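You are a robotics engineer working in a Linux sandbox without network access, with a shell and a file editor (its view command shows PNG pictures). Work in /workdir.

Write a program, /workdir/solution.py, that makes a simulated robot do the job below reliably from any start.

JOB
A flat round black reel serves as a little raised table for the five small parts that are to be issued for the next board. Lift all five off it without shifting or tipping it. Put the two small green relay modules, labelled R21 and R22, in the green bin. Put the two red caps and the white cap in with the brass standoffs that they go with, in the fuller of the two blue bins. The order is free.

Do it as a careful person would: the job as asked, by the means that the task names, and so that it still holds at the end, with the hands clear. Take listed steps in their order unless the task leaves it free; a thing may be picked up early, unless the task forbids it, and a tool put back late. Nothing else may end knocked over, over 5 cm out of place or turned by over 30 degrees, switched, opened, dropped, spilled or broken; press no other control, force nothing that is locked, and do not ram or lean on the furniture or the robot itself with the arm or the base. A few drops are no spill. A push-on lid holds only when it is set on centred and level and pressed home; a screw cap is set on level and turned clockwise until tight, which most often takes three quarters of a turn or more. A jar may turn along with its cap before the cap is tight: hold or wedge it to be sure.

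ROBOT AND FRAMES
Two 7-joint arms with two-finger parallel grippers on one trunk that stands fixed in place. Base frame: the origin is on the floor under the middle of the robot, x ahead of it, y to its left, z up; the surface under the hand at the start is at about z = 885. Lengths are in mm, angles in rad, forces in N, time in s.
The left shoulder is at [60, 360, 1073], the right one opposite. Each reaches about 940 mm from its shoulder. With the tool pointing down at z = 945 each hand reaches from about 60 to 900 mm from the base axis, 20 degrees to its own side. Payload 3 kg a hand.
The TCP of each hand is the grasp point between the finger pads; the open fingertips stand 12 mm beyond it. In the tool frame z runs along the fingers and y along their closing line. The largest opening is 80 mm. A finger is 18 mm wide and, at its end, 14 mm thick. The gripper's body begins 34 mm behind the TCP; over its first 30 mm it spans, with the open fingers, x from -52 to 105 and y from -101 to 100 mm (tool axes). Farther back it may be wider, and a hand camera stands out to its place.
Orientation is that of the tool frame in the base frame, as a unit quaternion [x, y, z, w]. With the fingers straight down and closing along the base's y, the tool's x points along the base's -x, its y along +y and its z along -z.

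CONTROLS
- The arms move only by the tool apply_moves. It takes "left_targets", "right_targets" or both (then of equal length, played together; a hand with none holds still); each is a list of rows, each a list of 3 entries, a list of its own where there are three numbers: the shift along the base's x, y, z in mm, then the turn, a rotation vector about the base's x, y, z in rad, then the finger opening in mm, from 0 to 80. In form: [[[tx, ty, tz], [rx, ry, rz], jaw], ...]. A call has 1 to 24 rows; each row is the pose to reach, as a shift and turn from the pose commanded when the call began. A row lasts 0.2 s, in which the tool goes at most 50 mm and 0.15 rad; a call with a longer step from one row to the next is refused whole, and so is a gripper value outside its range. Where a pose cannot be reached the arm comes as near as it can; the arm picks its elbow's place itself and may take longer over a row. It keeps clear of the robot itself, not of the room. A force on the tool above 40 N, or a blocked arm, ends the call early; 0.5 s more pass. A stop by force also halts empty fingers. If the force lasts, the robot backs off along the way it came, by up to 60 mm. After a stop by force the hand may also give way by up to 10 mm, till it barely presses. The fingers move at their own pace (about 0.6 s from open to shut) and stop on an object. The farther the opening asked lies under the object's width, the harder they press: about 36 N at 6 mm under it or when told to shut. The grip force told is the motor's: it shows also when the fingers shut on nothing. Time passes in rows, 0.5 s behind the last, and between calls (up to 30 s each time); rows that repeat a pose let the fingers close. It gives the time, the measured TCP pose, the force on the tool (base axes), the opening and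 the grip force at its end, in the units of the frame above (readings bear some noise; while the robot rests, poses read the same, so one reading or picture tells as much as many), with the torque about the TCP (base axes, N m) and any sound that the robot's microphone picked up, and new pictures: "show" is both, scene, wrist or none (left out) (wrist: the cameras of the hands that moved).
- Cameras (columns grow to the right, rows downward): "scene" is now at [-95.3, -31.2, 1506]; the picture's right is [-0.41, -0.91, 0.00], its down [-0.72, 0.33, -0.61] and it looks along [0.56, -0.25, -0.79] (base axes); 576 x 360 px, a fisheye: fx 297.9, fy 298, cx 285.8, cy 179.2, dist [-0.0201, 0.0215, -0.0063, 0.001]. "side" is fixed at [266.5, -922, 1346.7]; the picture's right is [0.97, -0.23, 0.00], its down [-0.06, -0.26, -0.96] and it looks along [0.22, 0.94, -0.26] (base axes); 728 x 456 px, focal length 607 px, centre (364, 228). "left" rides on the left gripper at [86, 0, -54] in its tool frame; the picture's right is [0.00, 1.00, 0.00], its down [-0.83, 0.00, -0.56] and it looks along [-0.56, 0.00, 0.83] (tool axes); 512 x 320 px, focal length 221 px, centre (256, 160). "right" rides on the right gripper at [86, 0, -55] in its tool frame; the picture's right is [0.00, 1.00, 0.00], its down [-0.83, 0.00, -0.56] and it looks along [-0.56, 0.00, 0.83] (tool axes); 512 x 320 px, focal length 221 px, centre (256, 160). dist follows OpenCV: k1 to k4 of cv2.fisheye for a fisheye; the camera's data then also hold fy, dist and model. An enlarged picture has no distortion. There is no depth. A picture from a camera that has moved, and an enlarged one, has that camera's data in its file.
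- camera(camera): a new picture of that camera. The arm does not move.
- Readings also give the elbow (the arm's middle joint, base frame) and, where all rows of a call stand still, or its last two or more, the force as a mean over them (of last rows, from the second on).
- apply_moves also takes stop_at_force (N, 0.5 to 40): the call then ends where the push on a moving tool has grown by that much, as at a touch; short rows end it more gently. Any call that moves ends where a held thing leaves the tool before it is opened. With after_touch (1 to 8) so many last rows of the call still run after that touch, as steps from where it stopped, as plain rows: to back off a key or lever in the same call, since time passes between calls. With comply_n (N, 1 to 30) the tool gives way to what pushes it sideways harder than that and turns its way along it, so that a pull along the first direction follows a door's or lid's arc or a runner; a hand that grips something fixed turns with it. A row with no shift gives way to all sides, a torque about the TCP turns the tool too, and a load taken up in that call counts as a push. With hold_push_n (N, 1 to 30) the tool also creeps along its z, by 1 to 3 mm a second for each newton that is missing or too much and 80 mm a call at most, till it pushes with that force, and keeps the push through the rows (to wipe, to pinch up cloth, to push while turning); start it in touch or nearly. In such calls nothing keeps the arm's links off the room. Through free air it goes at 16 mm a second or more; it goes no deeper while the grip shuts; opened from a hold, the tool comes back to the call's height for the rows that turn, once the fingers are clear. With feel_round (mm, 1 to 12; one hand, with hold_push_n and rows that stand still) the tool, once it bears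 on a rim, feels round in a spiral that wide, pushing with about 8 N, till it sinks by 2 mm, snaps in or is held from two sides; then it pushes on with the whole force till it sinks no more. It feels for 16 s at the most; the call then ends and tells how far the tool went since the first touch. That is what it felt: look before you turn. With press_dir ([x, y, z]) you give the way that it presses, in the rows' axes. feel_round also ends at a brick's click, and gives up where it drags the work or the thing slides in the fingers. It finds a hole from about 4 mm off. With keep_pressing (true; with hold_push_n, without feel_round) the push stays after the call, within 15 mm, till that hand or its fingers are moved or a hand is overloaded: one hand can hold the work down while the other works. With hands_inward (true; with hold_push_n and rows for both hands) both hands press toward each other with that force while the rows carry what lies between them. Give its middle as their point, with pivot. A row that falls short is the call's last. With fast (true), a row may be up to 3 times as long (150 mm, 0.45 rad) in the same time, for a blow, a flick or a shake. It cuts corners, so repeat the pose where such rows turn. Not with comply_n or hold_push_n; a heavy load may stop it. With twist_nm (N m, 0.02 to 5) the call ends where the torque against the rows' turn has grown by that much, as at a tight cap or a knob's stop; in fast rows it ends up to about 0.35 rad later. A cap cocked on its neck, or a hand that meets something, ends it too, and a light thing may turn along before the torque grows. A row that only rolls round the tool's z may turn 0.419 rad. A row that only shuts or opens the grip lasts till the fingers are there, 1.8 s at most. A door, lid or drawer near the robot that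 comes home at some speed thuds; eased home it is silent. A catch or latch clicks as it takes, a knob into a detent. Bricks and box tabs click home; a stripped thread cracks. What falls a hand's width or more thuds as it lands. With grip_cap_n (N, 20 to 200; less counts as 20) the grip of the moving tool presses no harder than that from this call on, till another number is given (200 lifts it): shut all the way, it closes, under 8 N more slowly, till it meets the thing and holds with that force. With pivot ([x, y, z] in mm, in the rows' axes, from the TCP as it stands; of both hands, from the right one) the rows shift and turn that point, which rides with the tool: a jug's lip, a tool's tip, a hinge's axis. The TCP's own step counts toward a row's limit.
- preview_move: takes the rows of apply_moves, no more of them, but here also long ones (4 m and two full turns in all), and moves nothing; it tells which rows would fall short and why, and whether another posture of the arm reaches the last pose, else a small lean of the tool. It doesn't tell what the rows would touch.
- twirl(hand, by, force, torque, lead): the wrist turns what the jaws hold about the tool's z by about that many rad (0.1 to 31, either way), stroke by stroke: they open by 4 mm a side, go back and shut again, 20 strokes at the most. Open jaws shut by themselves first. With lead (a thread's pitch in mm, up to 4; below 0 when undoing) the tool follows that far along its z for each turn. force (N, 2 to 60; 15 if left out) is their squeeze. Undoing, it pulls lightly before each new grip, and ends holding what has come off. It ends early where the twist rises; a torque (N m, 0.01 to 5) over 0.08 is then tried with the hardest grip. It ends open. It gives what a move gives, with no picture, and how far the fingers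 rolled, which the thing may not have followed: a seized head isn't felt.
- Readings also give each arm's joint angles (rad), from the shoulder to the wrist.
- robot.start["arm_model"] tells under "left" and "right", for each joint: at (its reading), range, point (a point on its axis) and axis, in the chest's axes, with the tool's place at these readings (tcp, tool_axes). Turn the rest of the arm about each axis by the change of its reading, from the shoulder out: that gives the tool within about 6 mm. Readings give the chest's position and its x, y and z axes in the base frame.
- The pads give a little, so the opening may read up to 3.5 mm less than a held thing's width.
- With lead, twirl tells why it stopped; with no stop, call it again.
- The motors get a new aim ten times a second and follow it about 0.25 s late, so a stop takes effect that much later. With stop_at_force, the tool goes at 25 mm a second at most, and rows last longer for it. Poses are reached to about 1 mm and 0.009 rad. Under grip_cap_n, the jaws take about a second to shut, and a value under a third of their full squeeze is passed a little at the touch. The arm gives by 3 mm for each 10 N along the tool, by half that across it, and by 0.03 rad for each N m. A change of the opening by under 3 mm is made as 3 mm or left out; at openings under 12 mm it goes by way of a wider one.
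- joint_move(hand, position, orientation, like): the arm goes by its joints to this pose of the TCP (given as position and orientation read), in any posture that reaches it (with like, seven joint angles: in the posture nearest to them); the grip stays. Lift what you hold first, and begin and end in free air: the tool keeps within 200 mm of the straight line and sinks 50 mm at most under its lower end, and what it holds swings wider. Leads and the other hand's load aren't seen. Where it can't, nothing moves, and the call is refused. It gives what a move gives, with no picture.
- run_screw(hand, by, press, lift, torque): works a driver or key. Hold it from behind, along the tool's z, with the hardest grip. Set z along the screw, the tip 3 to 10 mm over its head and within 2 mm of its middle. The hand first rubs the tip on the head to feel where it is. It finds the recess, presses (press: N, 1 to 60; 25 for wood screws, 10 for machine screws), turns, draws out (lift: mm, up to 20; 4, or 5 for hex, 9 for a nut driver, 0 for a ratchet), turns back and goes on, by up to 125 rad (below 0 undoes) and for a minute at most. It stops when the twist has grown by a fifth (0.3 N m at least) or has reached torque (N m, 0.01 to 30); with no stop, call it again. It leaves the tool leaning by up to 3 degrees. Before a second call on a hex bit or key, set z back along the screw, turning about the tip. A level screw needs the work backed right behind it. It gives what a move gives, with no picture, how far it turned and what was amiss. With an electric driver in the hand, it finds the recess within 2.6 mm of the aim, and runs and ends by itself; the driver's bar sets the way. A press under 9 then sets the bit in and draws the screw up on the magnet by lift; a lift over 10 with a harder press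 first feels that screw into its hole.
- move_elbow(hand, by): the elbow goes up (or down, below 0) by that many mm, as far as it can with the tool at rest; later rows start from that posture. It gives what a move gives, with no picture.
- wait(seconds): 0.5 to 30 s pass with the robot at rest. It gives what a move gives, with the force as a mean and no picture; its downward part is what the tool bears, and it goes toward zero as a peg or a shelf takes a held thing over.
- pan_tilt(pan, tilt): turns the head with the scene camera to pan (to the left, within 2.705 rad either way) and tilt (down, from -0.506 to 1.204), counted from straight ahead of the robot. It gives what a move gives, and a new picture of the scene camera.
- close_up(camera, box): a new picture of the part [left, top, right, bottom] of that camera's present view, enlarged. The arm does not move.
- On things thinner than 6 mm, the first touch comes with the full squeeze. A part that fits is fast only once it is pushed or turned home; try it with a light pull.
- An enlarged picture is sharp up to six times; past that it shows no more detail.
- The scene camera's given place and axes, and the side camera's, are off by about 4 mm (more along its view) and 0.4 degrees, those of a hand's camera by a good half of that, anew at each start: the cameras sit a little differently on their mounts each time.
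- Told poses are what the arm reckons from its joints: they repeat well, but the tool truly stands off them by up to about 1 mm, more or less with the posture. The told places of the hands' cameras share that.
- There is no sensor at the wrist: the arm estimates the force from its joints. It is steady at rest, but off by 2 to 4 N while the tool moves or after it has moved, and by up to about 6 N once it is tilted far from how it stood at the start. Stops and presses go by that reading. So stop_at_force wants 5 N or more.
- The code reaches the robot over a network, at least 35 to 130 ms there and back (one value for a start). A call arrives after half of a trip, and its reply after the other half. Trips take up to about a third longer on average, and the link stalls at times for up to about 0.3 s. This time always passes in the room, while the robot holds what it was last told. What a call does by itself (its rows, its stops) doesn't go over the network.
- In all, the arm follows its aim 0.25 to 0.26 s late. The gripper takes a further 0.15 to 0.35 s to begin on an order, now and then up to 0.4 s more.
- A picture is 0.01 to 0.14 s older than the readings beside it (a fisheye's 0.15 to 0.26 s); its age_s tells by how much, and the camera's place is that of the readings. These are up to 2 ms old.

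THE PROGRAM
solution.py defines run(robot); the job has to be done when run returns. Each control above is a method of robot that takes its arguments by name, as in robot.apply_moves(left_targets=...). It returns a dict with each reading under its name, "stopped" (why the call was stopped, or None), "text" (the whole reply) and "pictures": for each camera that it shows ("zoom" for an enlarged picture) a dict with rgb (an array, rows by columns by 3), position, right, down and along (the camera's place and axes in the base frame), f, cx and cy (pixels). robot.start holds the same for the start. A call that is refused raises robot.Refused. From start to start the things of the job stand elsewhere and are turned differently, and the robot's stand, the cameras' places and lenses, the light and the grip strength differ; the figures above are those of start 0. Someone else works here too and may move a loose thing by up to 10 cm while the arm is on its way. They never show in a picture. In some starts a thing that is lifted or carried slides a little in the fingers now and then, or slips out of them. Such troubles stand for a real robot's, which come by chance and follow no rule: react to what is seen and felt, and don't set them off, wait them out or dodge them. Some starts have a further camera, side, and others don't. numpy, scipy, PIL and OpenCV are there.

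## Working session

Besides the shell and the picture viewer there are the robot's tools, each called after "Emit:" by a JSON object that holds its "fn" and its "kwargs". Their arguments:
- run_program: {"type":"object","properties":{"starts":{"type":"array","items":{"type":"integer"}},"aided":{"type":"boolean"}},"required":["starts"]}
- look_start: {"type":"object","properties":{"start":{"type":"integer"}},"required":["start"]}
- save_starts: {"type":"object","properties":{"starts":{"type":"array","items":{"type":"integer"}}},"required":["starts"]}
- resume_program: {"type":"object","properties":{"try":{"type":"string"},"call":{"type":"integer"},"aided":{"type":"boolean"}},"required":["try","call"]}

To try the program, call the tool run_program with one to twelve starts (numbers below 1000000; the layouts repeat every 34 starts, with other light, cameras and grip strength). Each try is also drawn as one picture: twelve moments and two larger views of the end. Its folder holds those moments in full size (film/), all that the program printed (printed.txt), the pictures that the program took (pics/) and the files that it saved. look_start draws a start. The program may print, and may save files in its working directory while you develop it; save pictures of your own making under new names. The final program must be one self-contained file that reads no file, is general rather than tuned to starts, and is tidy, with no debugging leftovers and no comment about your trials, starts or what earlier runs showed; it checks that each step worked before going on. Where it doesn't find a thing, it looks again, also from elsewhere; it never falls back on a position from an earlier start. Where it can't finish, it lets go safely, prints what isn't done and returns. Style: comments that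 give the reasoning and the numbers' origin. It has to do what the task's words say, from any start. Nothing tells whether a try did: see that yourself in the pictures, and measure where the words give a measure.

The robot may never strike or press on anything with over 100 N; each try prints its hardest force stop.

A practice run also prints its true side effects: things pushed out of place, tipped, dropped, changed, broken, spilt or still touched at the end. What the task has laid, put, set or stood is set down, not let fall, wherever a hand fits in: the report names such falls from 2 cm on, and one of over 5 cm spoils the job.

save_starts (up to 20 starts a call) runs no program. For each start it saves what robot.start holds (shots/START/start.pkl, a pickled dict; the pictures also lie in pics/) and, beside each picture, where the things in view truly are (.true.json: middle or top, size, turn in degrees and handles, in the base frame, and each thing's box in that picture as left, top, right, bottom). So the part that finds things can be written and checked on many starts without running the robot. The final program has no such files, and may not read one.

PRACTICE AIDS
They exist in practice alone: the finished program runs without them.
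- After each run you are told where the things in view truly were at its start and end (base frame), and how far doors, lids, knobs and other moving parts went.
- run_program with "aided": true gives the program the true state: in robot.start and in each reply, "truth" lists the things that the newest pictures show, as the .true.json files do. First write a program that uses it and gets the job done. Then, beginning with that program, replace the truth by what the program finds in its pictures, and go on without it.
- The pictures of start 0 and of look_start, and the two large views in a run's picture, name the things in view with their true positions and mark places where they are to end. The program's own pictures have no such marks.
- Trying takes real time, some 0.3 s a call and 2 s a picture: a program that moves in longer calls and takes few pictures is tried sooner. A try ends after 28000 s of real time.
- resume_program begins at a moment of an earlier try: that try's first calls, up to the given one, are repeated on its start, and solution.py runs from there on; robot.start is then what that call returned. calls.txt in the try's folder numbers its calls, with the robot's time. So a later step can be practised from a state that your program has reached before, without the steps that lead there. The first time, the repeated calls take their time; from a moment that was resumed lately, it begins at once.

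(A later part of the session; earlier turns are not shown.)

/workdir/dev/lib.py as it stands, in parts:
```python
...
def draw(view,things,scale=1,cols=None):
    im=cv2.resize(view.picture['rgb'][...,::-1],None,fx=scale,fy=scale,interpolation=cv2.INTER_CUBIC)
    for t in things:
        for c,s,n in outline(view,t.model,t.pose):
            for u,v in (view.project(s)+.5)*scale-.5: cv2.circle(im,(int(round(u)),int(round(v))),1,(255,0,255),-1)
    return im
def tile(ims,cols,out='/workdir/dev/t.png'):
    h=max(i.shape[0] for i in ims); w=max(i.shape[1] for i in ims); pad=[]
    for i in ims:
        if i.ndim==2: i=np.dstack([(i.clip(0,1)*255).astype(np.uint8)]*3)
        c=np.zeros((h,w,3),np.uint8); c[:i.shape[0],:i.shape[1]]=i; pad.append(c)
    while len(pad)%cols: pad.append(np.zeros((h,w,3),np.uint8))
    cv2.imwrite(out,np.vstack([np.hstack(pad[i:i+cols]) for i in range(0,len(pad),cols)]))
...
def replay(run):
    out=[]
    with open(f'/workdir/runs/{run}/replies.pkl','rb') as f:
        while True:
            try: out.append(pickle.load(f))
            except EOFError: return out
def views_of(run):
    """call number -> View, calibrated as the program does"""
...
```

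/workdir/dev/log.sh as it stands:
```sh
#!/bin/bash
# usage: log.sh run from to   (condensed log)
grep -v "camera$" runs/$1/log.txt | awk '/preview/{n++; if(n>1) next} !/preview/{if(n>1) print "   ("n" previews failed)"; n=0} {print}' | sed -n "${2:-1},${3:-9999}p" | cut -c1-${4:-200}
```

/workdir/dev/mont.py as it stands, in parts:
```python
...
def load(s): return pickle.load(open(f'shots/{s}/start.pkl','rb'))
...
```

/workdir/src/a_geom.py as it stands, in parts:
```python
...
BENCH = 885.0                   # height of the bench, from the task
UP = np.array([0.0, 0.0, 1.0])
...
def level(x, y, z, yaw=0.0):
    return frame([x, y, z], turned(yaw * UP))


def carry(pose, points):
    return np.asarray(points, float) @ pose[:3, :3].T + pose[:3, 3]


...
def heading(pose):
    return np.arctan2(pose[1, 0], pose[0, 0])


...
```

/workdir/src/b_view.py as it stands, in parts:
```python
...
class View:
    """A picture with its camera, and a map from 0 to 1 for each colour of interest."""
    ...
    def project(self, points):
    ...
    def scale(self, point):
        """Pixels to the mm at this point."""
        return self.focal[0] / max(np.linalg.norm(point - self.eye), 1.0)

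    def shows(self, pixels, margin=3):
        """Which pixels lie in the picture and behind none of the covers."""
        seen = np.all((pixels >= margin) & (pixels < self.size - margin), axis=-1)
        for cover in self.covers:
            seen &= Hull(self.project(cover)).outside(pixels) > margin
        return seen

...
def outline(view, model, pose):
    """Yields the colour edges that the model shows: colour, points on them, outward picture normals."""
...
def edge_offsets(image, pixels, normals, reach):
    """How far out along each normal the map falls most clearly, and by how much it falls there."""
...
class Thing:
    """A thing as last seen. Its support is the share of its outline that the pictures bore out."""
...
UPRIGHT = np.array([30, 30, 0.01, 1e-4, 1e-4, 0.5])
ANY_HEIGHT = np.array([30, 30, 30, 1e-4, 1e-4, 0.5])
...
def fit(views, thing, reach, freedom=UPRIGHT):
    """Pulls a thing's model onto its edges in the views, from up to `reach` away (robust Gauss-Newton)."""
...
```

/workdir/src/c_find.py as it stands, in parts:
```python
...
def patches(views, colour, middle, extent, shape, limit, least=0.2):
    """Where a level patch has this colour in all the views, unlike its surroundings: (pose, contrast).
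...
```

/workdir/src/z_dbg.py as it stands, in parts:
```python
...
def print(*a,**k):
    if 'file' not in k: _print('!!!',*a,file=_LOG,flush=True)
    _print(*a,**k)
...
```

```bash
cd /workdir && dev/log.sh 022_start13 1 140 190 | grep -v "^#[0-9]* [0-9]*s [rl] \[[-0-9, ]*\] w=[0-9.]* *$" | head -90
```

```text
#7 pan_tilt
    find_fixtures [reel] -> [<reel [366.2, -100.5, 965.0] y-4 t0 s0.90> <reel [745.5, 373.1, 965.0] y-9 t0 s0.58>] 
#10 15s r [464, -100, 1087] w=80.2  ('gbin', 425, 146, 907, -110, 0)
    find_fixtures [reel] -> [<reel [369.3, -99.4, 963.5] y2 t0 s0.86>] 
    find_fixtures [green bin] -> [<green bin [424.0, 146.3, 885.0] y-110 t0 s0.92> <green bin [1084.2, -108.4, 885.0] y-85 t0 s0.66> <green bin [793.1, -494.1, 885.0] y-179 t0 s0.59>] 
    find_fixtures [green bin] -> [<green bin [425.2, 148.1, 885.0] y-110 t0 s0.81>] 
    find_fixtures [blue bin] -> [<blue bin [735.1, -111.7, 913.0] y-90 t0 s0.74> <blue bin [847.0, -117.1, 913.0] y-89 t0 s0.59>] 
#18 28s r [670, -21, 1144] w=80.2  ('sbin', 741, -112, 935, -90, 0)
    find_fixtures [blue bin] -> [<blue bin [743.4, -110.8, 913.0] y-91 t0 s0.86> <blue bin [860.9, -115.1, 913.0] y-90 t0 s0.82>] 
    fit [] -> <reel [370.5, -100.9, 963.5] y-1 t0 s0.77> 
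    find_parts [module] -> [<module [405.8, -147.7, 975.3] y-90 t0 s0.71> <module [406.1, -54.0, 975.3] y-90 t0 s0.68>] 
    find_parts [red cap] -> [<red cap [325.6, -40.1, 972.5] y-6 t0 s1.00> <red cap [325.0, -160.9, 972.5] y11 t0 s0.94>] 
    find_parts [white cap] -> [<white cap [299.3, -100.6, 972.5] y-6 t0 s0.89>] 
    plan [] -> <grip w15.2 [14.0, 3.1, 16.6] c0.0 y180> (29.6s)
    fit [] -> <module [405.7, -146.3, 975.3] y-90 t0 s0.83> 
    fit [] -> <module [405.5, -145.7, 975.3] y-90 t0 s0.69> 
#33 66s r [409, -160, 1000] w=14.4  ('mod', 405, -146, 997, -90, 0)
    spots [module] -> [[7.36 right [429.0, 119.0, 905.0]] [7.24 right [402.0, 126.0, 905.0]]] 
#35 71s r [430, 119, 960] w=14.4  ('mod', 415, 120, 957, -20, 0)
    fit [] -> <green bin [426.9, 147.3, 885.0] y-110 t0 s0.71> 
#37 72s r [431, 118, 955] w=14.4  ('mod', 416, 119, 951, -20, 0)
#38 75s r [431, 118, 905] w=14.4  ('mod', 417, 119, 901, -20, 0)
#39 77s r [431, 118, 904] w=21.3  ('mod', 417, 119, 900, -20, 0)
    fit [] -> <green bin [427.0, 146.9, 885.0] y-110 t0 s0.78> 
    find_parts [module green] -> [] 
    fit [] -> <reel [370.6, -100.7, 963.5] y2 t0 s0.85> 
    find_parts [module] -> [<module [406.1, -54.1, 975.3] y-90 t0 s0.71>] 
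    find_parts [module] -> [<module [405.2, -54.1, 977.1] y-89 t2 s0.60>] 
    find_parts [red cap] -> [<red cap [325.2, -160.8, 972.5] y20 t0 s0.96> <red cap [325.8, -40.3, 972.5] y-7 t0 s0.96>] 
    find_parts [white cap] -> [<white cap [299.4, -100.6, 972.5] y-9 t0 s0.91>] 
    plan [] -> <grip w15.2 [14.0, 3.1, 16.6] c0.0 y180> (42.4s)
#64 130s r [409, -69, 1040] w=27.4  ('mod', 363, -95, 977, -86, 0)
    fit [] -> <module [398.5, -48.4, 975.3] y-87 t0 s0.07> 
!!! Trying again: the module is not where it was.
    fit [] -> <reel [369.4, -100.6, 963.5] y2 t0 s0.99> 
    find_parts [module] -> [<module [362.4, -94.4, 975.3] y-86 t0 s0.71>] 
    find_parts [module] -> [<module [362.4, -94.2, 977.7] y-86 t1 s0.71>] 
    find_parts [red cap] -> [<red cap [324.2, -160.8, 972.5] y-2 t0 s0.98> <red cap [324.9, -40.0, 972.5] y-8 t0 s0.89>] 
    find_parts [white cap] -> [<white cap [299.7, -100.6, 974.6] y-3 t24 s0.85>] 
    plan [] -> <grip w15.2 [14.0, 3.1, 16.6] c0.0 y180> (24.9s)
    fit [] -> <module [363.0, -93.1, 975.3] y-87 t0 s0.80> 
    fit [] -> <module [363.2, -92.8, 975.3] y-87 t0 s0.83> 
#91 184s r [367, -107, 1000] w=14.4  ('mod', 362, -96, 997, -86, 1)
    spots [module] -> [[6.50 right [453.0, 178.0, 905.0]] [6.50 right [426.0, 185.0, 905.0]]] 
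#93 188s r [453, 178, 959] w=14.4  ('mod', 441, 178, 956, -20, 0)
    fit [] -> <green bin [426.3, 146.5, 885.0] y-110 t0 s0.78> 
#95 190s r [453, 178, 955] w=14.4  ('mod', 440, 178, 951, -20, 0)
#96 193s r [452, 178, 905] w=14.4  ('mod', 440, 178, 901, -20, 0)
#97 194s r [452, 177, 905] w=21.3  ('mod', 440, 178, 900, -20, 0)
    fit [] -> <green bin [426.8, 146.9, 885.0] y-110 t0 s0.79> 
    find_parts [module green] -> [<module [440.9, 178.7, 899.8] y-21 t0 s0.81>] 
    fit [] -> <reel [370.3, -101.0, 963.5] y2 t0 s0.95> 
    find_parts [module] -> [] 
    find_parts [module] -> [] 
    find_parts [red cap] -> [<red cap [325.6, -40.2, 972.5] y1 t0 s1.00> <red cap [324.9, -161.0, 972.5] y3 t0 s0.92>] 
    find_parts [white cap] -> [<white cap [299.3, -100.5, 972.5] y-6 t0 s0.91>] 
    plan [] -> <grip w18.0 [-0.0, 0.0, 15.5] c0.0 y-136> (5.1s)
    fit [] -> <red cap [324.6, -40.6, 972.5] y-2 t0 s1.00> 
    fit [] -> <red cap [324.0, -41.0, 972.5] y1 t0 s0.98> 
#129 242s r [324, -40, 999] w=16.7  ('red', 324, -40, 994, -90, 0)
    spots [red cap] -> [[4.14 right [873.0, -90.0, 944.0]] [3.91 right [861.0, -130.0, 935.0]]] 
#131 248s r [874, -90, 998] w=16.3  ('bbin', 861, -116, 935, -90, 0) ('red', 876, -89, 994, -69, 26)
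#132 249s r [873, -90, 999] w=16.3  ('red', 875, -89, 994, -69, 26)
    fit [] -> <blue bin [862.4, -112.8, 913.0] y-91 t0 s0.83> 
#134 250s r [874, -88, 995] w=16.3  ('red', 876, -86, 990, -69, 26)
#135 254s r [875, -88, 950] w=16.3 stopped in row 14 (right hand): the force on the tool changed by as much as was asked; the commanded pose now  ('red', 877, -86, 945, -69, 26)
#136 255s r [875, -88, 950] w=23.6  ('red', 894, -69, 928, -56, 27)
    fit [] -> <blue bin [863.4, -114.1, 913.0] y-90 t0 s0.67> 
    find_parts [red cap blue] -> [<red cap [894.0, -70.8, 937.0] y-2 t0 s1.00>] 
    find_parts [white cap blue] -> [<white cap [793.4, -196.7, 937.0] y4 t0 s0.48>] 
    fit [] -> <reel [370.3, -100.6, 963.5] y1 t0 s0.95> 
    find_parts [module] -> [] 
    find_parts [module] -> [] 
    find_parts [red cap] -> [<red cap [325.0, -160.7, 972.5] y20 t0 s0.96>] 
    find_parts [white cap] -> [<white cap [299.3, -100.3, 972.5] y-8 t0 s0.93>] 
    plan [] -> <grip w18.0 [-0.0, -0.0, 15.5] c0.0 y160> (4.7s)
```

```bash
cd /workdir && cat dev/lib.py; ls dev; ls runs/022_start7 runs/022_start7/pics | head -40; grep -n "camera\|pan_tilt" runs/022_start7/calls.txt | head -20
```

```text
import glob,sys,pickle,json
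src=''.join(open(f).read() for f in sorted(glob.glob('/workdir/src/[a-y]_*.py')))
exec(compile(src,'sol','exec'),globals())
np.set_printoptions(precision=2,suppress=True,linewidth=170)
def draw(view,things,scale=1,cols=None):
    im=cv2.resize(view.picture['rgb'][...,::-1],None,fx=scale,fy=scale,interpolation=cv2.INTER_CUBIC)
    for t in things:
        for c,s,n in outline(view,t.model,t.pose):
            for u,v in (view.project(s)+.5)*scale-.5: cv2.circle(im,(int(round(u)),int(round(v))),1,(255,0,255),-1)
    return im
def tile(ims,cols,out='/workdir/dev/t.png'):
    h=max(i.shape[0] for i in ims); w=max(i.shape[1] for i in ims); pad=[]
    for i in ims:
        if i.ndim==2: i=np.dstack([(i.clip(0,1)*255).astype(np.uint8)]*3)
        c=np.zeros((h,w,3),np.uint8); c[:i.shape[0],:i.shape[1]]=i; pad.append(c)
    while len(pad)%cols: pad.append(np.zeros((h,w,3),np.uint8))
    cv2.imwrite(out,np.vstack([np.hstack(pad[i:i+cols]) for i in range(0,len(pad),cols)]))
def toolof(r,h): return frame(r[h+'_position'],Rotation.from_quat(r[h+'_orientation']).as_matrix())
NAMES={'relay module':'module','red dust cap':'red cap','white dust cap':'white cap','green pass bin':'green bin','main standoff bin':'blue bin','spare standoff bin':'blue bin','component reel':'reel'}
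def truths(truth):
    out=[]
    for t in truth:
        k=NAMES.get(t['name'])
        if k is None: continue
        if 'top' in t: out.append(Thing(k,level(t['top'][0],t['top'][1],t['top'][2]-3,np.radians(t['yaw']))))
        elif t['name'] not in ('green pass bin','main standoff bin'): out.append(Thing(k,level(t['centre'][0],t['centre'][1],t['foot_top_z'][k=='reel'],np.radians(t['yaw']))))
    return out
def mkview(pic,pose,opening,shift):
    return View(pic,pose[:3,:3]@shift,[carry(pose,s) for s in finger_solids(opening)])
def err(t,g): return np.r_[t.place-g.place,np.degrees((heading(t.pose)-heading(g.pose)+np.pi)%(2*np.pi)-np.pi),t.support]
DATA=sorted(glob.glob('/workdir/runs/01[12]_*/data.pkl'))
def replay(run):
    out=[]
    with open(f'/workdir/runs/{run}/replies.pkl','rb') as f:
        while True:
            try: out.append(pickle.load(f))
            except EOFError: return out
def views_of(run):
    """call number -> View, calibrated as the program does"""
    calls=replay(run)
    class R:
        start=calls[0][2]
        def camera(s,camera): return s.reply
    r=R(); arms={h:Arm(r,h) for h in ('left','right')}; V={}
    for n,(name,kw,rep) in enumerate(calls):
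        if rep is None: continue
        if name=='apply_moves':
            for a in arms.values(): a.read(rep)
        if name=='camera':
            r.reply=rep
            V[n]=arms[kw['camera']].view() if kw['camera'] in arms else View(rep['pictures'][kw['camera']])
            V[n].truth=rep.get('truth',[])
            if kw['camera'] in arms: V[n].tool=arms[kw['camera']].pose
    return V
aided1.py
aided2.py
alib.py
calpics.pkl
collect.py
collect1.py
collect2.py
cv_013_start0.pkl
cv_014_start11.pkl
cv_014_start14.pkl
cv_014_start19.pkl
cv_014_start21.pkl
cv_014_start7.pkl
cv_015_start16.pkl
cv_015_start21.pkl
cv_015_start22.pkl
cv_015_start7.pkl
drops.pkl
drops.py
f3.py
fing.py
fing2.py
h1.py
h2.py
h3.py
h4.py
h5.py
h6.py
h7.py
h8.py
inhand.pkl
j.py
kink.py
lib.py
log.sh
m_a.png
m_b.png
m_c.png
m_d.png
mont.py
preset.py
pv.py
reelviews.pkl
slantviews.pkl
t.png
t1.py
t2.png
t2.py
t3.py
t4.py
t5.py
t6.py
t7.py
t8.py
table.py
tile.py
tri.py
v1.py
v2.py
v3.py
v4.py
v5.py
xlib.py
runs/022_start7:
calls.txt
film
film.png
log.txt
pics
printed.txt
replies.pkl
solution.py

runs/022_start7/pics:
000_left.json
000_left.png
000_right.json
000_right.png
000_scene.json
000_scene.png
000_side.json
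000_side.png
003_left.json
003_left.png
007_right.json
007_right.png
008_scene.json
008_scene.png
009_scene.json
009_scene.png
012_right.json
012_right.png
015_right.json
015_right.png
020_right.json
020_right.png
024_right.json
024_right.png
027_right.json
027_right.png
030_right.json
030_right.png
036_right.json
3:3 4.5 s camera
6:6 9.0 s camera
7:7 10.8 s pan_tilt
8:8 10.9 s camera
11:11 16.0 s camera
13:13 19.1 s camera
17:17 29.5 s camera
20:20 35.1 s camera
23:23 39.3 s camera
25:25 41.5 s camera
29:29 64.4 s camera
31:31 66.8 s camera
36:36 75.3 s camera
44:44 87.8 s camera
46:46 89.9 s camera
49:49 94.3 s camera
51:51 96.5 s camera
59:59 118.2 s camera
61:61 121.8 s camera
64:64 127.2 s camera
```

```bash
cd /workdir && cat > dev/k1.py <<'E'
from lib import *
V=views_of('022_start7'); W=views_of('022_start13')
print(list(V)[:30]); print(list(W)[:20])
ims=[]
for v in (V[20],V[122],V[44],V[46]):
    ims.append(draw(v,[],1.5))
ks=[k for k in W if 40<k<48]
for k in ks[:2]: ims.append(draw(W[k],[],1.5))
tile(ims,2)
E
cd dev && python k1.py
```

```text
[3, 6, 8, 11, 13, 17, 20, 23, 25, 29, 31, 36, 44, 46, 49, 51, 59, 61, 64, 66, 71, 73, 78, 87, 89, 92, 94, 97, 99, 102]
[3, 6, 8, 11, 13, 16, 20, 23, 25, 29, 31, 36, 44, 46, 49, 51, 54, 56, 60, 62]
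```

View /workdir/dev/t.png

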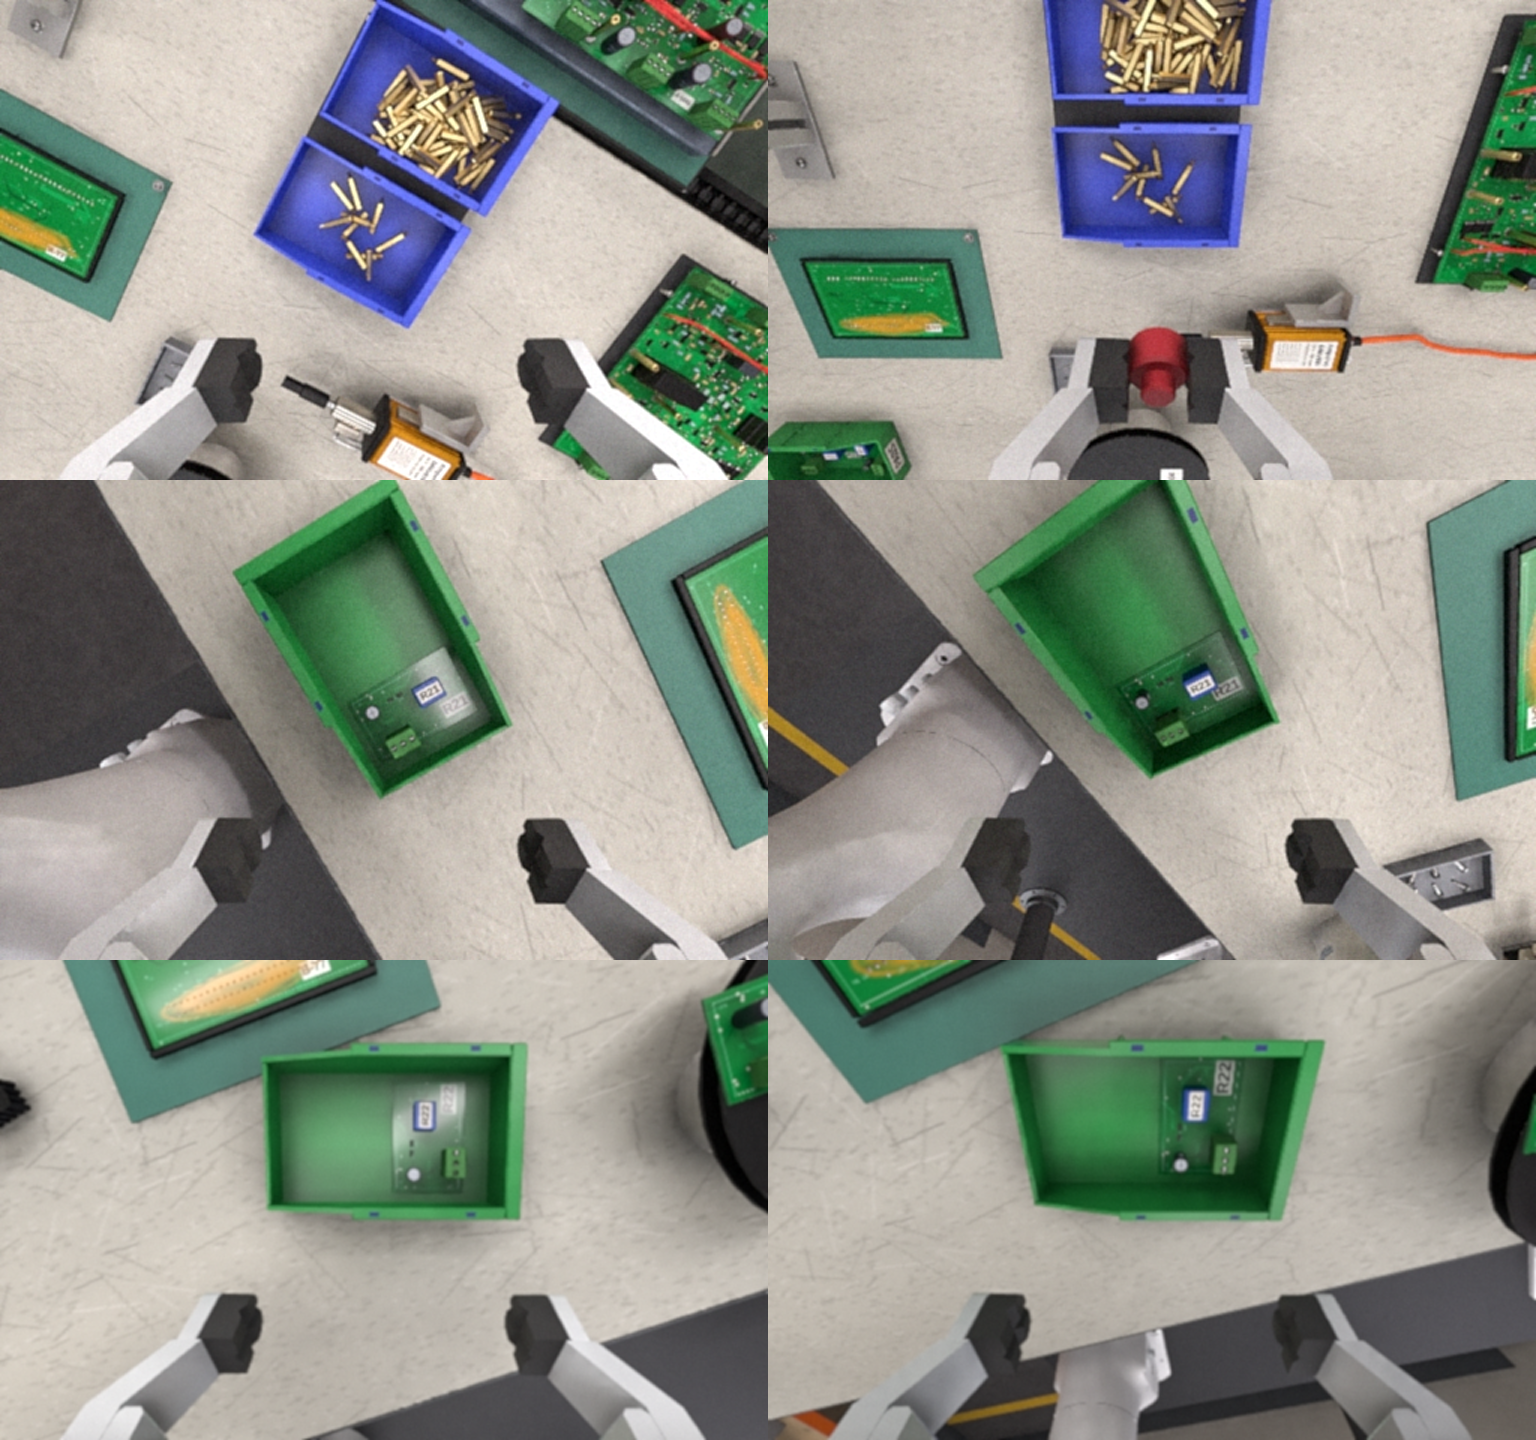

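```bash
cd /workdir && cat > dev/k2.py <<'E'
from lib import *
V=views_of('022_start7'); W=views_of('022_start13')
v=V[20]
mid=np.array([750,-55,BENCH+63])
seeds=patches([v],'blue',mid,160,(70,42,8),5)
ims=[]
for seed,c in seeds:
    print('seed',seed[:3,3],np.degrees(heading(seed)),c)
    for turn in (0,np.pi):
        a=fit([v],Thing('blue bin',seed@level(0,0,-35,turn)),25); b=fit([v],a,25/3)
        print('   ',a.place,np.degrees(heading(a.pose)),a.support,'->',b.place,np.degrees(heading(b.pose)),b.support)
        if seed[0,3]>760: ims.append(draw(v,[b],2))
t=fit([v],Thing('blue bin',level(811,-64,913,-np.pi/2)),8); print(t.place,t.support); ims.append(draw(v,[t],2))
ims.append(cv2.resize(v.maps['blue'],None,fx=2,fy=2))
tile([i[:450,200:900] for i in ims],2)
for vs,fl in (([V[44],V[46]],[288,384,888]),([W[44],W[46]],[426,147,888])):
    for x in vs:
        print([(np.round(p[:3,3]).tolist(),round(float(c),2)) for p,c in patches([x],'blue',np.array(fl)+13*UP,95,(0,0,9),4,0.03)])
E
cd dev && python k2.py
```

```text
seed [688. -61. 948.] 89.99999999999999 0.6952168
    [695.82 -66.76 913.  ] 91.30784057962654 0.6 -> [694.26 -66.73 913.  ] 90.68667071813825 0.5538461538461539
    [695.4  -60.28 913.  ] -90.72176046106661 0.8828125 -> [695.45 -60.28 913.  ] -90.704416772554 0.875
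seed [820. -69. 948.] 89.99999999999999 0.3853237
    [812.34 -70.23 913.  ] 88.13788596632916 0.6218487394957983 -> [812.33 -70.23 913.  ] 88.13597337308748 0.6218487394957983
    [815.12 -63.96 913.  ] -90.31250379793481 0.6016260162601627 -> [815.11 -63.96 913.  ] -90.30754715916272 0.6016260162601627
seed [ 724. -133.  948.] 9.999999999999998 0.2751923
    [ 721.7  -122.58  913.  ] 19.502797201907683 0.11538461538461539 -> [ 722.34 -122.28  913.  ] 19.02914800488552 0.13076923076923078
    [ 732.25 -121.41  913.  ] -160.11141046135427 0.14960629921259844 -> [ 732.21 -121.78  913.  ] -160.4057055606426 0.11811023622047244
seed [820.  15. 948.] 89.99999999999999 0.23123132
    [809.71  27.02 913.  ] 99.43339604288197 0.16470588235294117 -> [809.7   26.99 913.  ] 99.44630018033892 0.1744186046511628
    [815.56  34.58 913.  ] -90.99022786786259 0.24050632911392406 -> [815.61  34.42 913.  ] -91.03114795680034 0.24050632911392406
seed [680.  19. 948.] 100.0 0.21144511
    [691.06  12.32 913.  ] 98.92923352337466 0.17054263565891473 -> [691.16  12.31 913.  ] 98.79977474771215 0.17829457364341086
    [692.32  20.83 913.  ] -88.57086982320865 0.1889763779527559 -> [692.35  20.85 913.  ] -88.60728443456742 0.1889763779527559
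[815.11 -63.96 913.  ] 0.6016260162601627
[([302.0, 349.0, 901.0], 0.12)]
[([304.0, 349.0, 901.0], 0.2), ([302.0, 334.0, 901.0], 0.04), ([294.0, 360.0, 901.0], 0.04)]
[([430.0, 118.0, 901.0], 0.13)]
[([433.0, 116.0, 901.0], 0.2), ([432.0, 132.0, 901.0], 0.04), ([422.0, 106.0, 901.0], 0.04)]
```

View /workdir/dev/t.png

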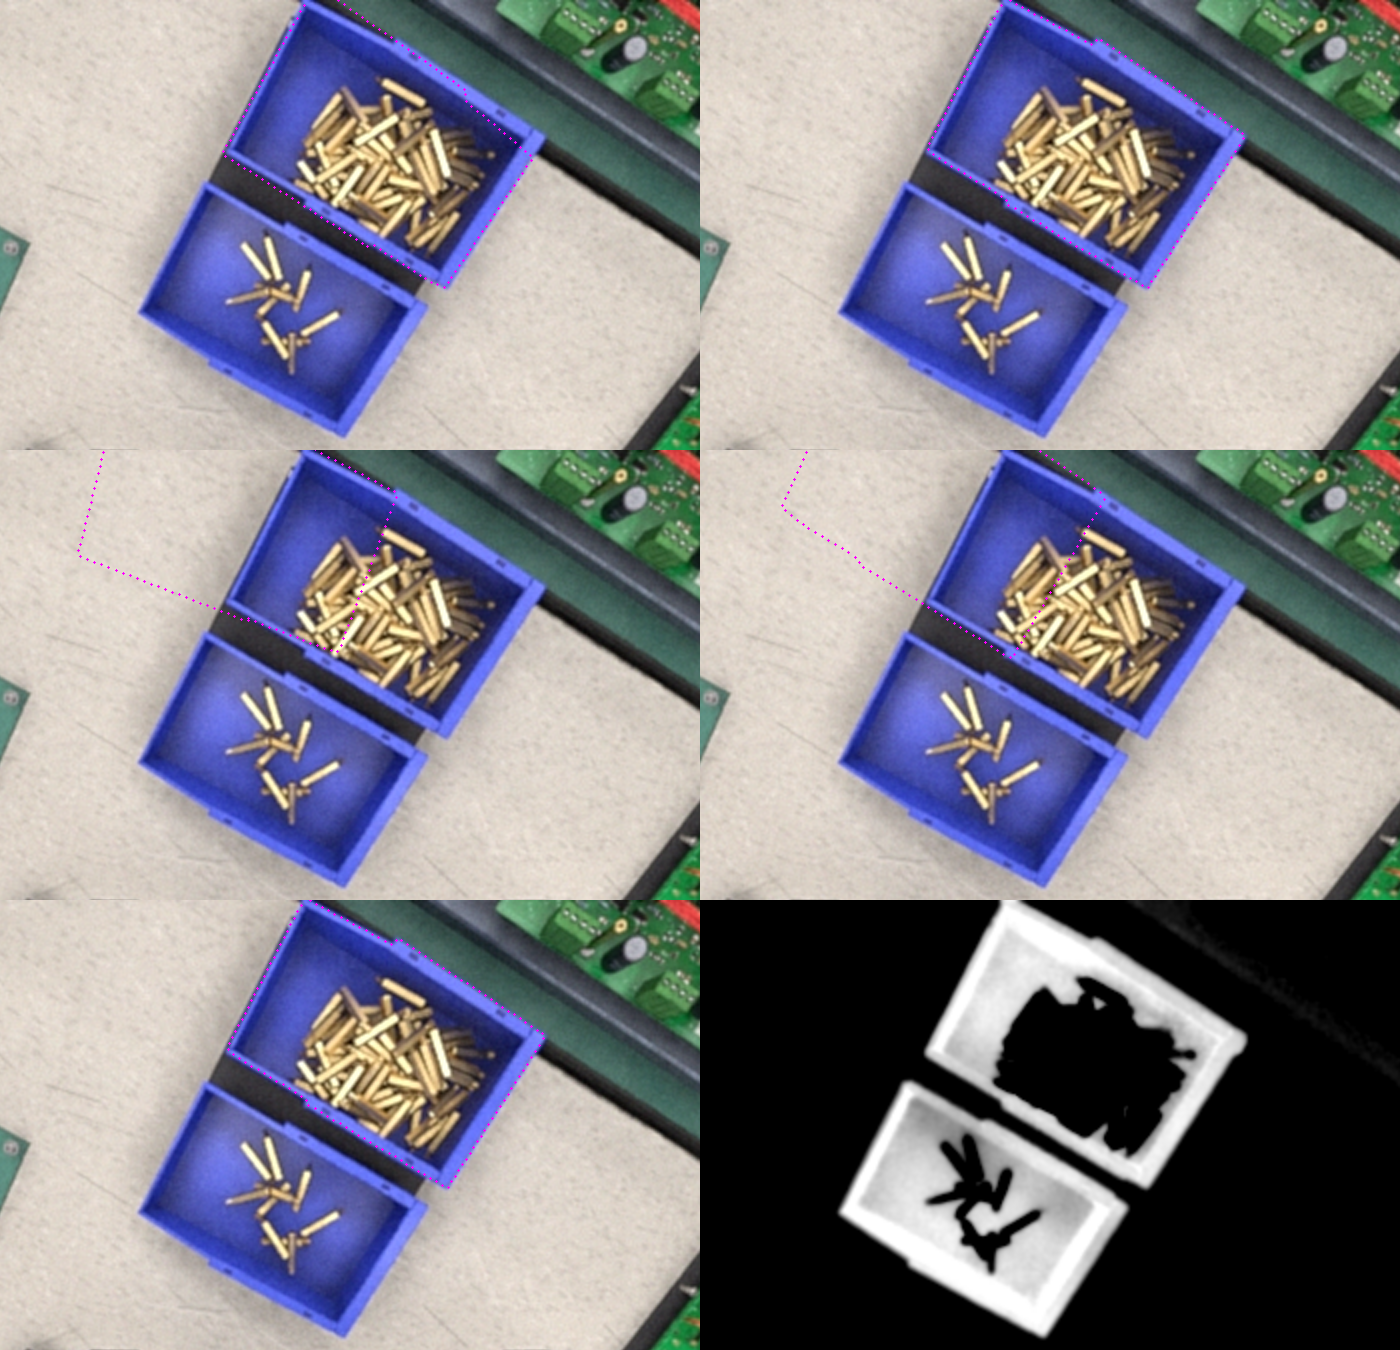

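```bash
cd /workdir && cat > dev/k3.py <<'E'
from lib import *
import os,re
out=[]
for d in sorted(glob.glob('/workdir/runs/*/replies.pkl')):
    run=d.split('/')[-2]
    if run[:3] in('018','019','020','021'): continue
    calls=replay(run)
    tr=[t for c in calls if c[2] for t in c[2].get('truth',[])]
    reel=[t for t in tr if t['name']=='component reel']
    gb=[t for t in tr if t['name']=='green pass bin' and 'top' in t]
    if not reel or not gb: continue
    rx,ry=reel[0]['centre'][:2]
    T={'blue':Thing('blue bin',level(rx+491,ry-14,913,-np.pi/2)),'spare':Thing('blue bin',level(rx+371,ry-10,913,-np.pi/2)),
       'green':Thing('green bin',level(*gb[0]['top'][:2],885,np.radians(gb[0]['yaw'])))}
    V=views_of(run); n=0
    for k,v in V.items():
        if not hasattr(v,'tool'): continue
        for name,t in T.items():
            px=v.project(np.vstack(t.solids)); 
            if v.shows(px).mean()>0.8 and 180<np.linalg.norm(v.eye-t.middle)<400 and sum(o[0]==run and o[2]==name for o in out)<3:
                out.append((run,k,name,v.picture,v.eye-np.array(v.picture['position']),v.covers,t.pose))
    print(run,len(out),flush=True)
pickle.dump(out,open('binviews.pkl','wb'))
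E
cd dev && time python k3.py
```

```text
013_start0 7
014_start11 15
014_start14 23
014_start19 29
014_start21 35
014_start22 36
014_start29 38
014_start6 39
014_start7 45
015_start16 52
015_start21 59
015_start22 67
015_start3 74
015_start7 81
016_start11 86
016_start21 95
016_start22 100
016_start29 105
016_start6 110
017_start11 118
017_start22 127
017_start29 135
017_start6 144
022_start13 153
022_start14 162
022_start19 171
022_start23 180
022_start32 189
022_start7 198
real	2m48.538s
user	2m42.066s
sys	0m4.951s
```

```bash
cd /workdir && cat > dev/k4.py <<'E'
from lib import *
D=pickle.load(open('binviews.pkl','rb'))
SOME=np.array([30,30,4,1e-4,1e-4,.5])
res={}
for run,k,name,pic,shift,cov,pose in D:
    v=View(pic,shift,cov); kind='green bin' if name=='green' else 'blue bin'
    row=[]
    for fr in (UPRIGHT,SOME,ANY_HEIGHT):
        s=[]
        for turn in (0,np.pi):
            a=fit([v],Thing(kind,pose@level(3,-3,0,turn+.03)),25,fr); b=fit([v],a,8,fr); s.append(b)
        row+= [s[0].support,s[1].support,np.linalg.norm(s[0].place[:2]-pose[:2,3]),s[0].place[2]-pose[2,3]]
    res.setdefault(name,[]).append(row)
    if row[0]-row[1]<0.1 or row[4]-row[5]<0.1: print(run,k,name,np.array(row))
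for n,r in res.items():
    r=np.array(r); print(n,len(r))
    for i in (0,4,8): print('   right',np.percentile(r[:,i],[0,10,50]),'wrong',np.percentile(r[:,i+1],[50,90,100]),'margin',np.percentile(r[:,i]-r[:,i+1],[0,10,50]),'xy',np.percentile(r[:,i+2],[50,90,100]),'z',np.percentile(r[:,i+3],[0,50,100]))
E
cd dev && time python k4.py
```

```text
013_start0 18 spare [0.65 0.48 3.16 0.   0.67 0.6  3.29 0.48 0.67 0.63 3.28 0.47]
014_start11 16 spare [ 0.77  0.53  3.8  -0.    0.76  0.8   3.74 -0.72  0.76  0.8   3.74 -0.72]
015_start16 19 blue [0.68 0.59 2.03 0.   0.7  0.59 1.86 0.48 0.7  0.59 1.86 0.49]
015_start16 25 blue [0.59 0.51 1.88 0.   0.79 0.52 1.45 3.26 0.79 0.52 1.45 3.27]
016_start29 20 blue [0.72 0.56 2.5  0.   0.75 0.72 3.1  2.55 0.75 0.72 3.07 2.67]
017_start11 20 blue [0.63 0.54 3.14 0.   0.73 0.54 0.72 6.81 0.76 0.54 0.75 7.55]
017_start22 162 blue [ 0.57  0.47  1.83  0.    0.69  0.5   2.29 -2.02  0.69  0.5   2.29 -2.02]
017_start29 20 blue [0.63 0.55 4.23 0.   0.81 0.71 3.14 2.6  0.84 0.7  2.97 2.87]
022_start13 177 blue [ 0.58  0.5   2.18 -0.    0.76  0.52  2.04  4.41  0.76  0.52  2.28  4.99]
022_start14 98 blue [ 0.57  0.48  2.18 -0.    0.73  0.5   2.78 -1.51  0.73  0.5   2.78 -1.51]
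022_start14 98 spare [ 0.87  0.77  2.12 -0.    0.99  0.77  1.39 -1.78  0.99  0.77  1.39 -1.78]
022_start23 20 blue [0.72 0.64 1.46 0.   0.88 0.64 1.14 1.73 0.88 0.65 1.14 1.74]
022_start7 20 blue [0.6  0.62 4.12 0.   0.89 0.74 2.13 3.76 0.89 0.74 2.11 3.81]
green 80
   right [0.58 0.66 0.81] wrong [0.5  0.62 0.76] margin [0.11 0.19 0.31] xy [1.7  3.08 4.54] z [-0. -0.  0.]
   right [0.63 0.7  0.9 ] wrong [0.58 0.64 0.78] margin [0.12 0.23 0.32] xy [1.91 3.44 5.5 ] z [-6.88 -2.22  0.67]
   right [0.63 0.69 0.9 ] wrong [0.58 0.64 0.78] margin [0.12 0.21 0.31] xy [1.91 3.52 6.52] z [-6.94 -2.22  0.67]
spare 57
   right [0.65 0.77 0.89] wrong [0.61 0.75 0.78] margin [0.1  0.15 0.25] xy [2.17 3.7  4.55] z [-0. -0.  0.]
   right [0.67 0.78 0.92] wrong [0.65 0.75 0.8 ] margin [-0.04  0.17  0.26] xy [1.81 3.49 4.55] z [-2.46 -0.64  5.74]
   right [0.67 0.78 0.9 ] wrong [0.65 0.76 0.8 ] margin [-0.04  0.17  0.26] xy [1.81 3.93 4.63] z [-2.47 -0.64  6.25]
blue 61
   right [0.57 0.6  0.7 ] wrong [0.51 0.64 0.78] margin [-0.02  0.09  0.18] xy [2.49 3.75 4.23] z [-0.  0.  0.]
   right [0.67 0.68 0.72] wrong [0.52 0.71 0.77] margin [0.03 0.15 0.19] xy [2.28 3.46 3.97] z [-2.24  0.38  9.57]
   right [0.68 0.69 0.74] wrong [0.52 0.7  0.77] margin [0.03 0.15 0.2 ] xy [2.11 3.46 3.97] z [-2.24  0.49  9.99]
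real	0m56.557s
user	0m56.206s
sys	0m0.265s
```

```bash
cd /workdir && cat > dev/k5.py <<'E'
from lib import *
D=pickle.load(open('binviews.pkl','rb'))
acc={}
for run,k,name,pic,shift,cov,pose in D:
    v=View(pic,shift,cov); kind='green bin' if name=='green' else 'blue bin'
    b=fit([v],Thing(kind,pose),8); sc=v.scale(b.place)
    for col,spots,normals in outline(v,b.model,b.pose):
        px=v.project(spots); miss,h=edge_offsets(v.maps[col],px,normals,6*sc)
        loc=carry(np.linalg.inv(b.pose),spots)
        for l,m,hh,s in zip(loc,miss,h,v.shows(px)):
            if not s: continue
            seg=('front' if l[0]<-79.5 else 'back' if l[0]>74.5 and abs(l[1])<47.9 else ('L' if l[1]>0 else 'R')+('slope' if l[0]<-21.6 else 'flange'))+(' top' if l[2]>31 else ' low')
            acc.setdefault((name,seg),[]).append((m/sc,hh))
for k in sorted(acc):
    a=np.array(acc[k]); ok=a[:,1]>.15
    print(k,len(a),'edge seen %.2f'%ok.mean(),np.percentile(a[ok,0],[10,50,90]))
E
cd dev && time python k5.py; grep -n "standoff bin" -A12 ../shots/7/pics/*scene.true.json | grep -v "^--" | tr -d ' \n' | cut -c1-900
```

```text
('blue', 'Lflange low') 5 edge seen 1.00 [-1.14 -0.15  0.31]
('blue', 'Lflange top') 1659 edge seen 1.00 [0.   0.44 2.32]
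('blue', 'Lslope low') 9 edge seen 1.00 [0.06 0.09 0.43]
('blue', 'Lslope top') 789 edge seen 1.00 [-0.11  0.46  5.14]
('blue', 'Rflange low') 112 edge seen 0.79 [-0.07  0.56  1.81]
('blue', 'Rflange top') 1530 edge seen 0.94 [0.16 2.48 3.86]
('blue', 'Rslope low') 207 edge seen 0.94 [0.47 1.8  4.83]
('blue', 'Rslope top') 525 edge seen 0.99 [1.08 3.57 4.95]
('blue', 'back low') 22 edge seen 1.00 [-0.22  0.04  0.18]
('blue', 'back top') 1365 edge seen 1.00 [-0.73 -0.36  0.14]
('blue', 'front low') 45 edge seen 1.00 [0.05 1.21 4.66]
('blue', 'front top') 1365 edge seen 1.00 [-1.85 -0.7   0.09]
('green', 'Lflange low') 548 edge seen 0.69 [-2.75 -0.48  0.83]
('green', 'Lflange top') 1608 edge seen 0.96 [-5.65 -0.17  0.43]
('green', 'Lslope low') 311 edge seen 0.79 [-1.86 -0.37  1.2 ]
('green', 'Lslope top') 652 edge seen 1.00 [-0.65  0.07  1.15]
('green', 'Rflange low') 204 edge seen 0.99 [-1.62 -0.46  0.77]
('green', 'Rflange top') 2024 edge seen 1.00 [-3.94 -0.17  0.38]
('green', 'Rslope low') 138 edge seen 0.96 [-1.17 -0.41  0.69]
('green', 'Rslope top') 817 edge seen 0.98 [-1.02  0.12  1.1 ]
('green', 'back low') 367 edge seen 0.73 [-3.55 -0.41  0.25]
('green', 'back top') 1453 edge seen 0.98 [-1.84 -0.39 -0.11]
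('green', 'front low') 458 edge seen 0.74 [-5.45 -0.44  0.85]
('green', 'front top') 1383 edge seen 0.99 [-3.23 -1.75 -0.35]
('spare', 'Lflange low') 607 edge seen 0.96 [-0.92 -0.22  0.52]
('spare', 'Lflange top') 958 edge seen 0.96 [-0.93  1.07  2.72]
('spare', 'Lslope low') 568 edge seen 0.99 [0.06 0.59 1.58]
('spare', 'Lslope top') 114 edge seen 0.95 [-1.35  1.45  4.35]
('spare', 'Rflange low') 134 edge seen 1.00 [-0.28  0.1   0.68]
('spare', 'Rflange top') 1326 edge seen 0.99 [-0.57  0.3   1.6 ]
('spare', 'Rslope low') 62 edge seen 1.00 [-0.47 -0.18  0.08]
('spare', 'Rslope top') 494 edge seen 1.00 [0.49 1.9  3.42]
('spare', 'back low') 26 edge seen 1.00 [-0.72 -0.35 -0.16]
('spare', 'back top') 1195 edge seen 1.00 [-0.75 -0.41 -0.11]
('spare', 'front low') 218 edge seen 1.00 [-1.21 -0.21  0.63]
('spare', 'front top') 994 edge seen 1.00 [-1.98 -1.1  -0.47]
1:{"time_s":0.0,"things":[{"name":"relaymodule","centre":[355.0,-3.0,977.0],"size":[80.0,52.0,24.0],"yaw":-90.0,"tilt":0,"foot_top_z":[965.0,989.0],"box":[367,83,406,114]},{"name":"greenpassbin","top":[287.0,384.0,888.0],"size":[144.0,88.0],"yaw":91.0},{"name":"relaymodule","centre":[355.0,-97.0,977.0],"size":[80.0,52.0,24.0],"yaw":-90.0,"tilt":0,"foot_top_z":[965.0,989.0],"box":[404,100,442,132]},{"name":"reddustcap","centre":[275.0,10.0,974.0],"size":[18.0,18.0,18.0],"yaw":-90.0,"tilt":0,"foot_top_z":[965.0,983.0],"box":[367,115,377,125]},{"name":"mainstandoffbin","top":[811.0,-64.0,916.0],"size":[144.0,88.0],"yaw":-90.0},{"name":"whitedustcap","centre":[250.0,-50.0,974.0],"size":[18.0,18.0,18.0],"yaw":-90.0,"tilt":0,"foot_top_z":[965.0,983.0],"box":[389,136,400,147]},{"name":"reddustcap","centre":[275.0,-110.0,974.0],"size":[18.0,18.0,18.0],"yaw":-90.0,"tilt":0,"foot_top_z":[965.0,983
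real	0m21.419s
user	0m21.185s
sys	0m0.300s
```

```bash
cd /workdir && cat > dev/k6.py <<'E'
from lib import *
D=pickle.load(open('binviews.pkl','rb'))
def scores(v,b):
    sc=v.scale(b.place); M=[];H=[]
    for col,spots,normals in outline(v,b.model,b.pose):
        px=v.project(spots); miss,h=edge_offsets(v.maps[col],px,normals,8*sc); s=v.shows(px)
        M.append(miss[s]/sc);H.append(h[s])
    M=np.concatenate(M);H=np.concatenate(H); M=np.where(H>.15,M,8)
    med=np.median(M)
    return [np.mean(np.abs(M)<2.5),np.mean(np.abs(M)<3.5),np.mean(np.abs(M)<4.5),1-np.mean(np.minimum(np.abs(M),8)**2)/64,1-np.mean(np.minimum(np.abs(M),8))/8]
res={}
for run,k,name,pic,shift,cov,pose in D:
    v=View(pic,shift,cov); kind='green bin' if name=='green' else 'blue bin'
    s=[]
    for turn in (0,np.pi):
        a=fit([v],Thing(kind,pose@level(3,-3,0,turn+.03)),25); b=fit([v],a,8); s.append([b.support]+scores(v,b))
    res.setdefault(name,[]).append(s)
for n,r in res.items():
    r=np.array(r); print(n,len(r))
    for i in range(r.shape[2]): print('  ',i,' right',np.percentile(r[:,0,i],[0,10,50]),'wrong',np.percentile(r[:,1,i],[50,90,100]),'margin',np.percentile(r[:,0,i]-r[:,1,i],[0,10,50]))
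E
cd dev && time python k6.py
```

```text
green 80
   0  right [0.58 0.66 0.81] wrong [0.5  0.62 0.76] margin [0.11 0.19 0.31]
   1  right [0.58 0.65 0.82] wrong [0.52 0.6  0.76] margin [0.04 0.19 0.35]
   2  right [0.62 0.73 0.93] wrong [0.55 0.62 0.81] margin [0.09 0.19 0.35]
   3  right [0.62 0.74 0.94] wrong [0.56 0.69 0.85] margin [0.09 0.17 0.34]
   4  right [0.62 0.76 0.93] wrong [0.62 0.72 0.85] margin [0.07 0.18 0.26]
   5  right [0.55 0.69 0.84] wrong [0.56 0.61 0.74] margin [0.09 0.17 0.29]
spare 57
   0  right [0.65 0.77 0.89] wrong [0.61 0.75 0.78] margin [0.1  0.15 0.25]
   1  right [0.71 0.79 0.95] wrong [0.63 0.76 0.78] margin [0.16 0.21 0.26]
   2  right [0.76 0.89 0.99] wrong [0.73 0.78 0.8 ] margin [0.14 0.21 0.25]
   3  right [0.79 0.95 0.99] wrong [0.77 0.81 0.91] margin [0.08 0.18 0.21]
   4  right [0.78 0.93 0.97] wrong [0.77 0.82 0.86] margin [0.09 0.16 0.19]
   5  right [0.72 0.82 0.87] wrong [0.67 0.74 0.76] margin [0.1  0.16 0.2 ]
blue 61
   0  right [0.57 0.6  0.7 ] wrong [0.51 0.64 0.78] margin [-0.02  0.09  0.18]
   1  right [0.61 0.68 0.74] wrong [0.54 0.68 0.75] margin [-0.07  0.14  0.21]
   2  right [0.67 0.72 0.88] wrong [0.62 0.76 0.82] margin [-0.    0.11  0.26]
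   3  right [0.7  0.87 0.97] wrong [0.66 0.8  0.85] margin [0.03 0.13 0.27]
   4  right [0.69 0.89 0.92] wrong [0.65 0.79 0.85] margin [0.05 0.12 0.24]
   5  right [0.64 0.77 0.82] wrong [0.59 0.69 0.72] margin [0.08 0.11 0.23]
real	0m31.327s
user	0m31.170s
sys	0m0.196s
```

```bash
cd /workdir && for r in runs/01[57]_* runs/022_*; do echo -n "$(basename $r): "; grep -h "fit \[\] -> <blue bin" $r/log.txt | sed 's/.* s\([0-9.]*\)>.*/\1/' | tr '\n' ' '; echo -n " | "; grep -h "fit \[\] -> <green bin" $r/log.txt | sed 's/.* s\([0-9.]*\)>.*/\1/' | tr '\n' ' '; echo -n " | "; grep -h "fit \[\] -> <reel" $r/log.txt | sed 's/.* s\([0-9.]*\)>.*/\1/' | sort | head -1; done; grep -h "plan \[\]" runs/022_*/log.txt | sed 's/.*<grip \(w[0-9.]*\).*(\(.*\))/\1 \2/' | tr '\n' ';'
```

```text
015_start16:  |  | 015_start21:  |  | 015_start22:  |  | 015_start3:  |  | 015_start7:  |  | 017_start11: 0.82 0.70 0.75 0.71 0.85 0.71  | 0.75 0.80 0.80 0.80  | 0.82
017_start22: 0.69 0.57 0.59 0.57 0.69 0.82  | 0.72 0.77 0.75 0.81 0.57 0.79 0.75 0.80  | 0.78
017_start29: 0.81 0.70 0.86 0.69 0.85 0.70  | 0.79 0.81 0.80 0.84  | 0.74
017_start6: 0.79 0.71 0.80 0.71 0.87 0.71  | 0.75 0.84 0.79 0.84 0.84 0.89  | 0.73
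022_start13: 0.83 0.67 0.64 0.59 0.66 0.56  | 0.71 0.78 0.78 0.79 0.80 0.74  | 0.77
022_start14: 0.64 0.57 0.76 0.57 0.71 0.58  | 0.70 0.76 0.74 0.76  | 0.73
022_start19: 0.81 0.69 0.76 0.70 0.75 0.70  | 0.75 0.87 0.88 0.93 0.86  | 0.76
022_start23: 0.57 0.62 0.65 0.70 0.67 0.70  | 0.62 0.93 0.67 0.92  | 0.71
022_start32: 0.64 0.68 0.62 0.70 0.81 0.69  | 0.80 0.79 0.80 0.80 0.83 0.81  | 0.73
022_start7: 0.41 0.58 0.52 0.60 0.51 0.52 0.51  | 0.84 0.79 0.65 0.88 0.84 0.83  | 0.70
w15.2 29.6s;w15.2 42.4s;w15.2 24.9s;w18.0 5.1s;w18.0 4.7s;w18.0 5.6s;w15.2 18.7s;w15.2 36.2s;w18.0 6.8s;w18.0 8.2s;w18.0 8.0s;w18.0 9.9s;w15.2 17.9s;w18.9 35.9s;w18.0 10.0s;w18.0 9.4s;w18.0 11.1s;w15.2 30.4s;w15.2 17.5s;w18.0 8.9s;w18.0 6.7s;w18.0 5.5s;w15.2 30.6s;w18.9 42.7s;w18.9 19.2s;w18.0 9.6s;w18.0 9.4s;w18.0 7.5s;w15.2 24.4s;w15.2 35.2s;w18.0 9.1s;w18.0 7.2s;w18.0 6.3s;w18.0 5.7s;
```

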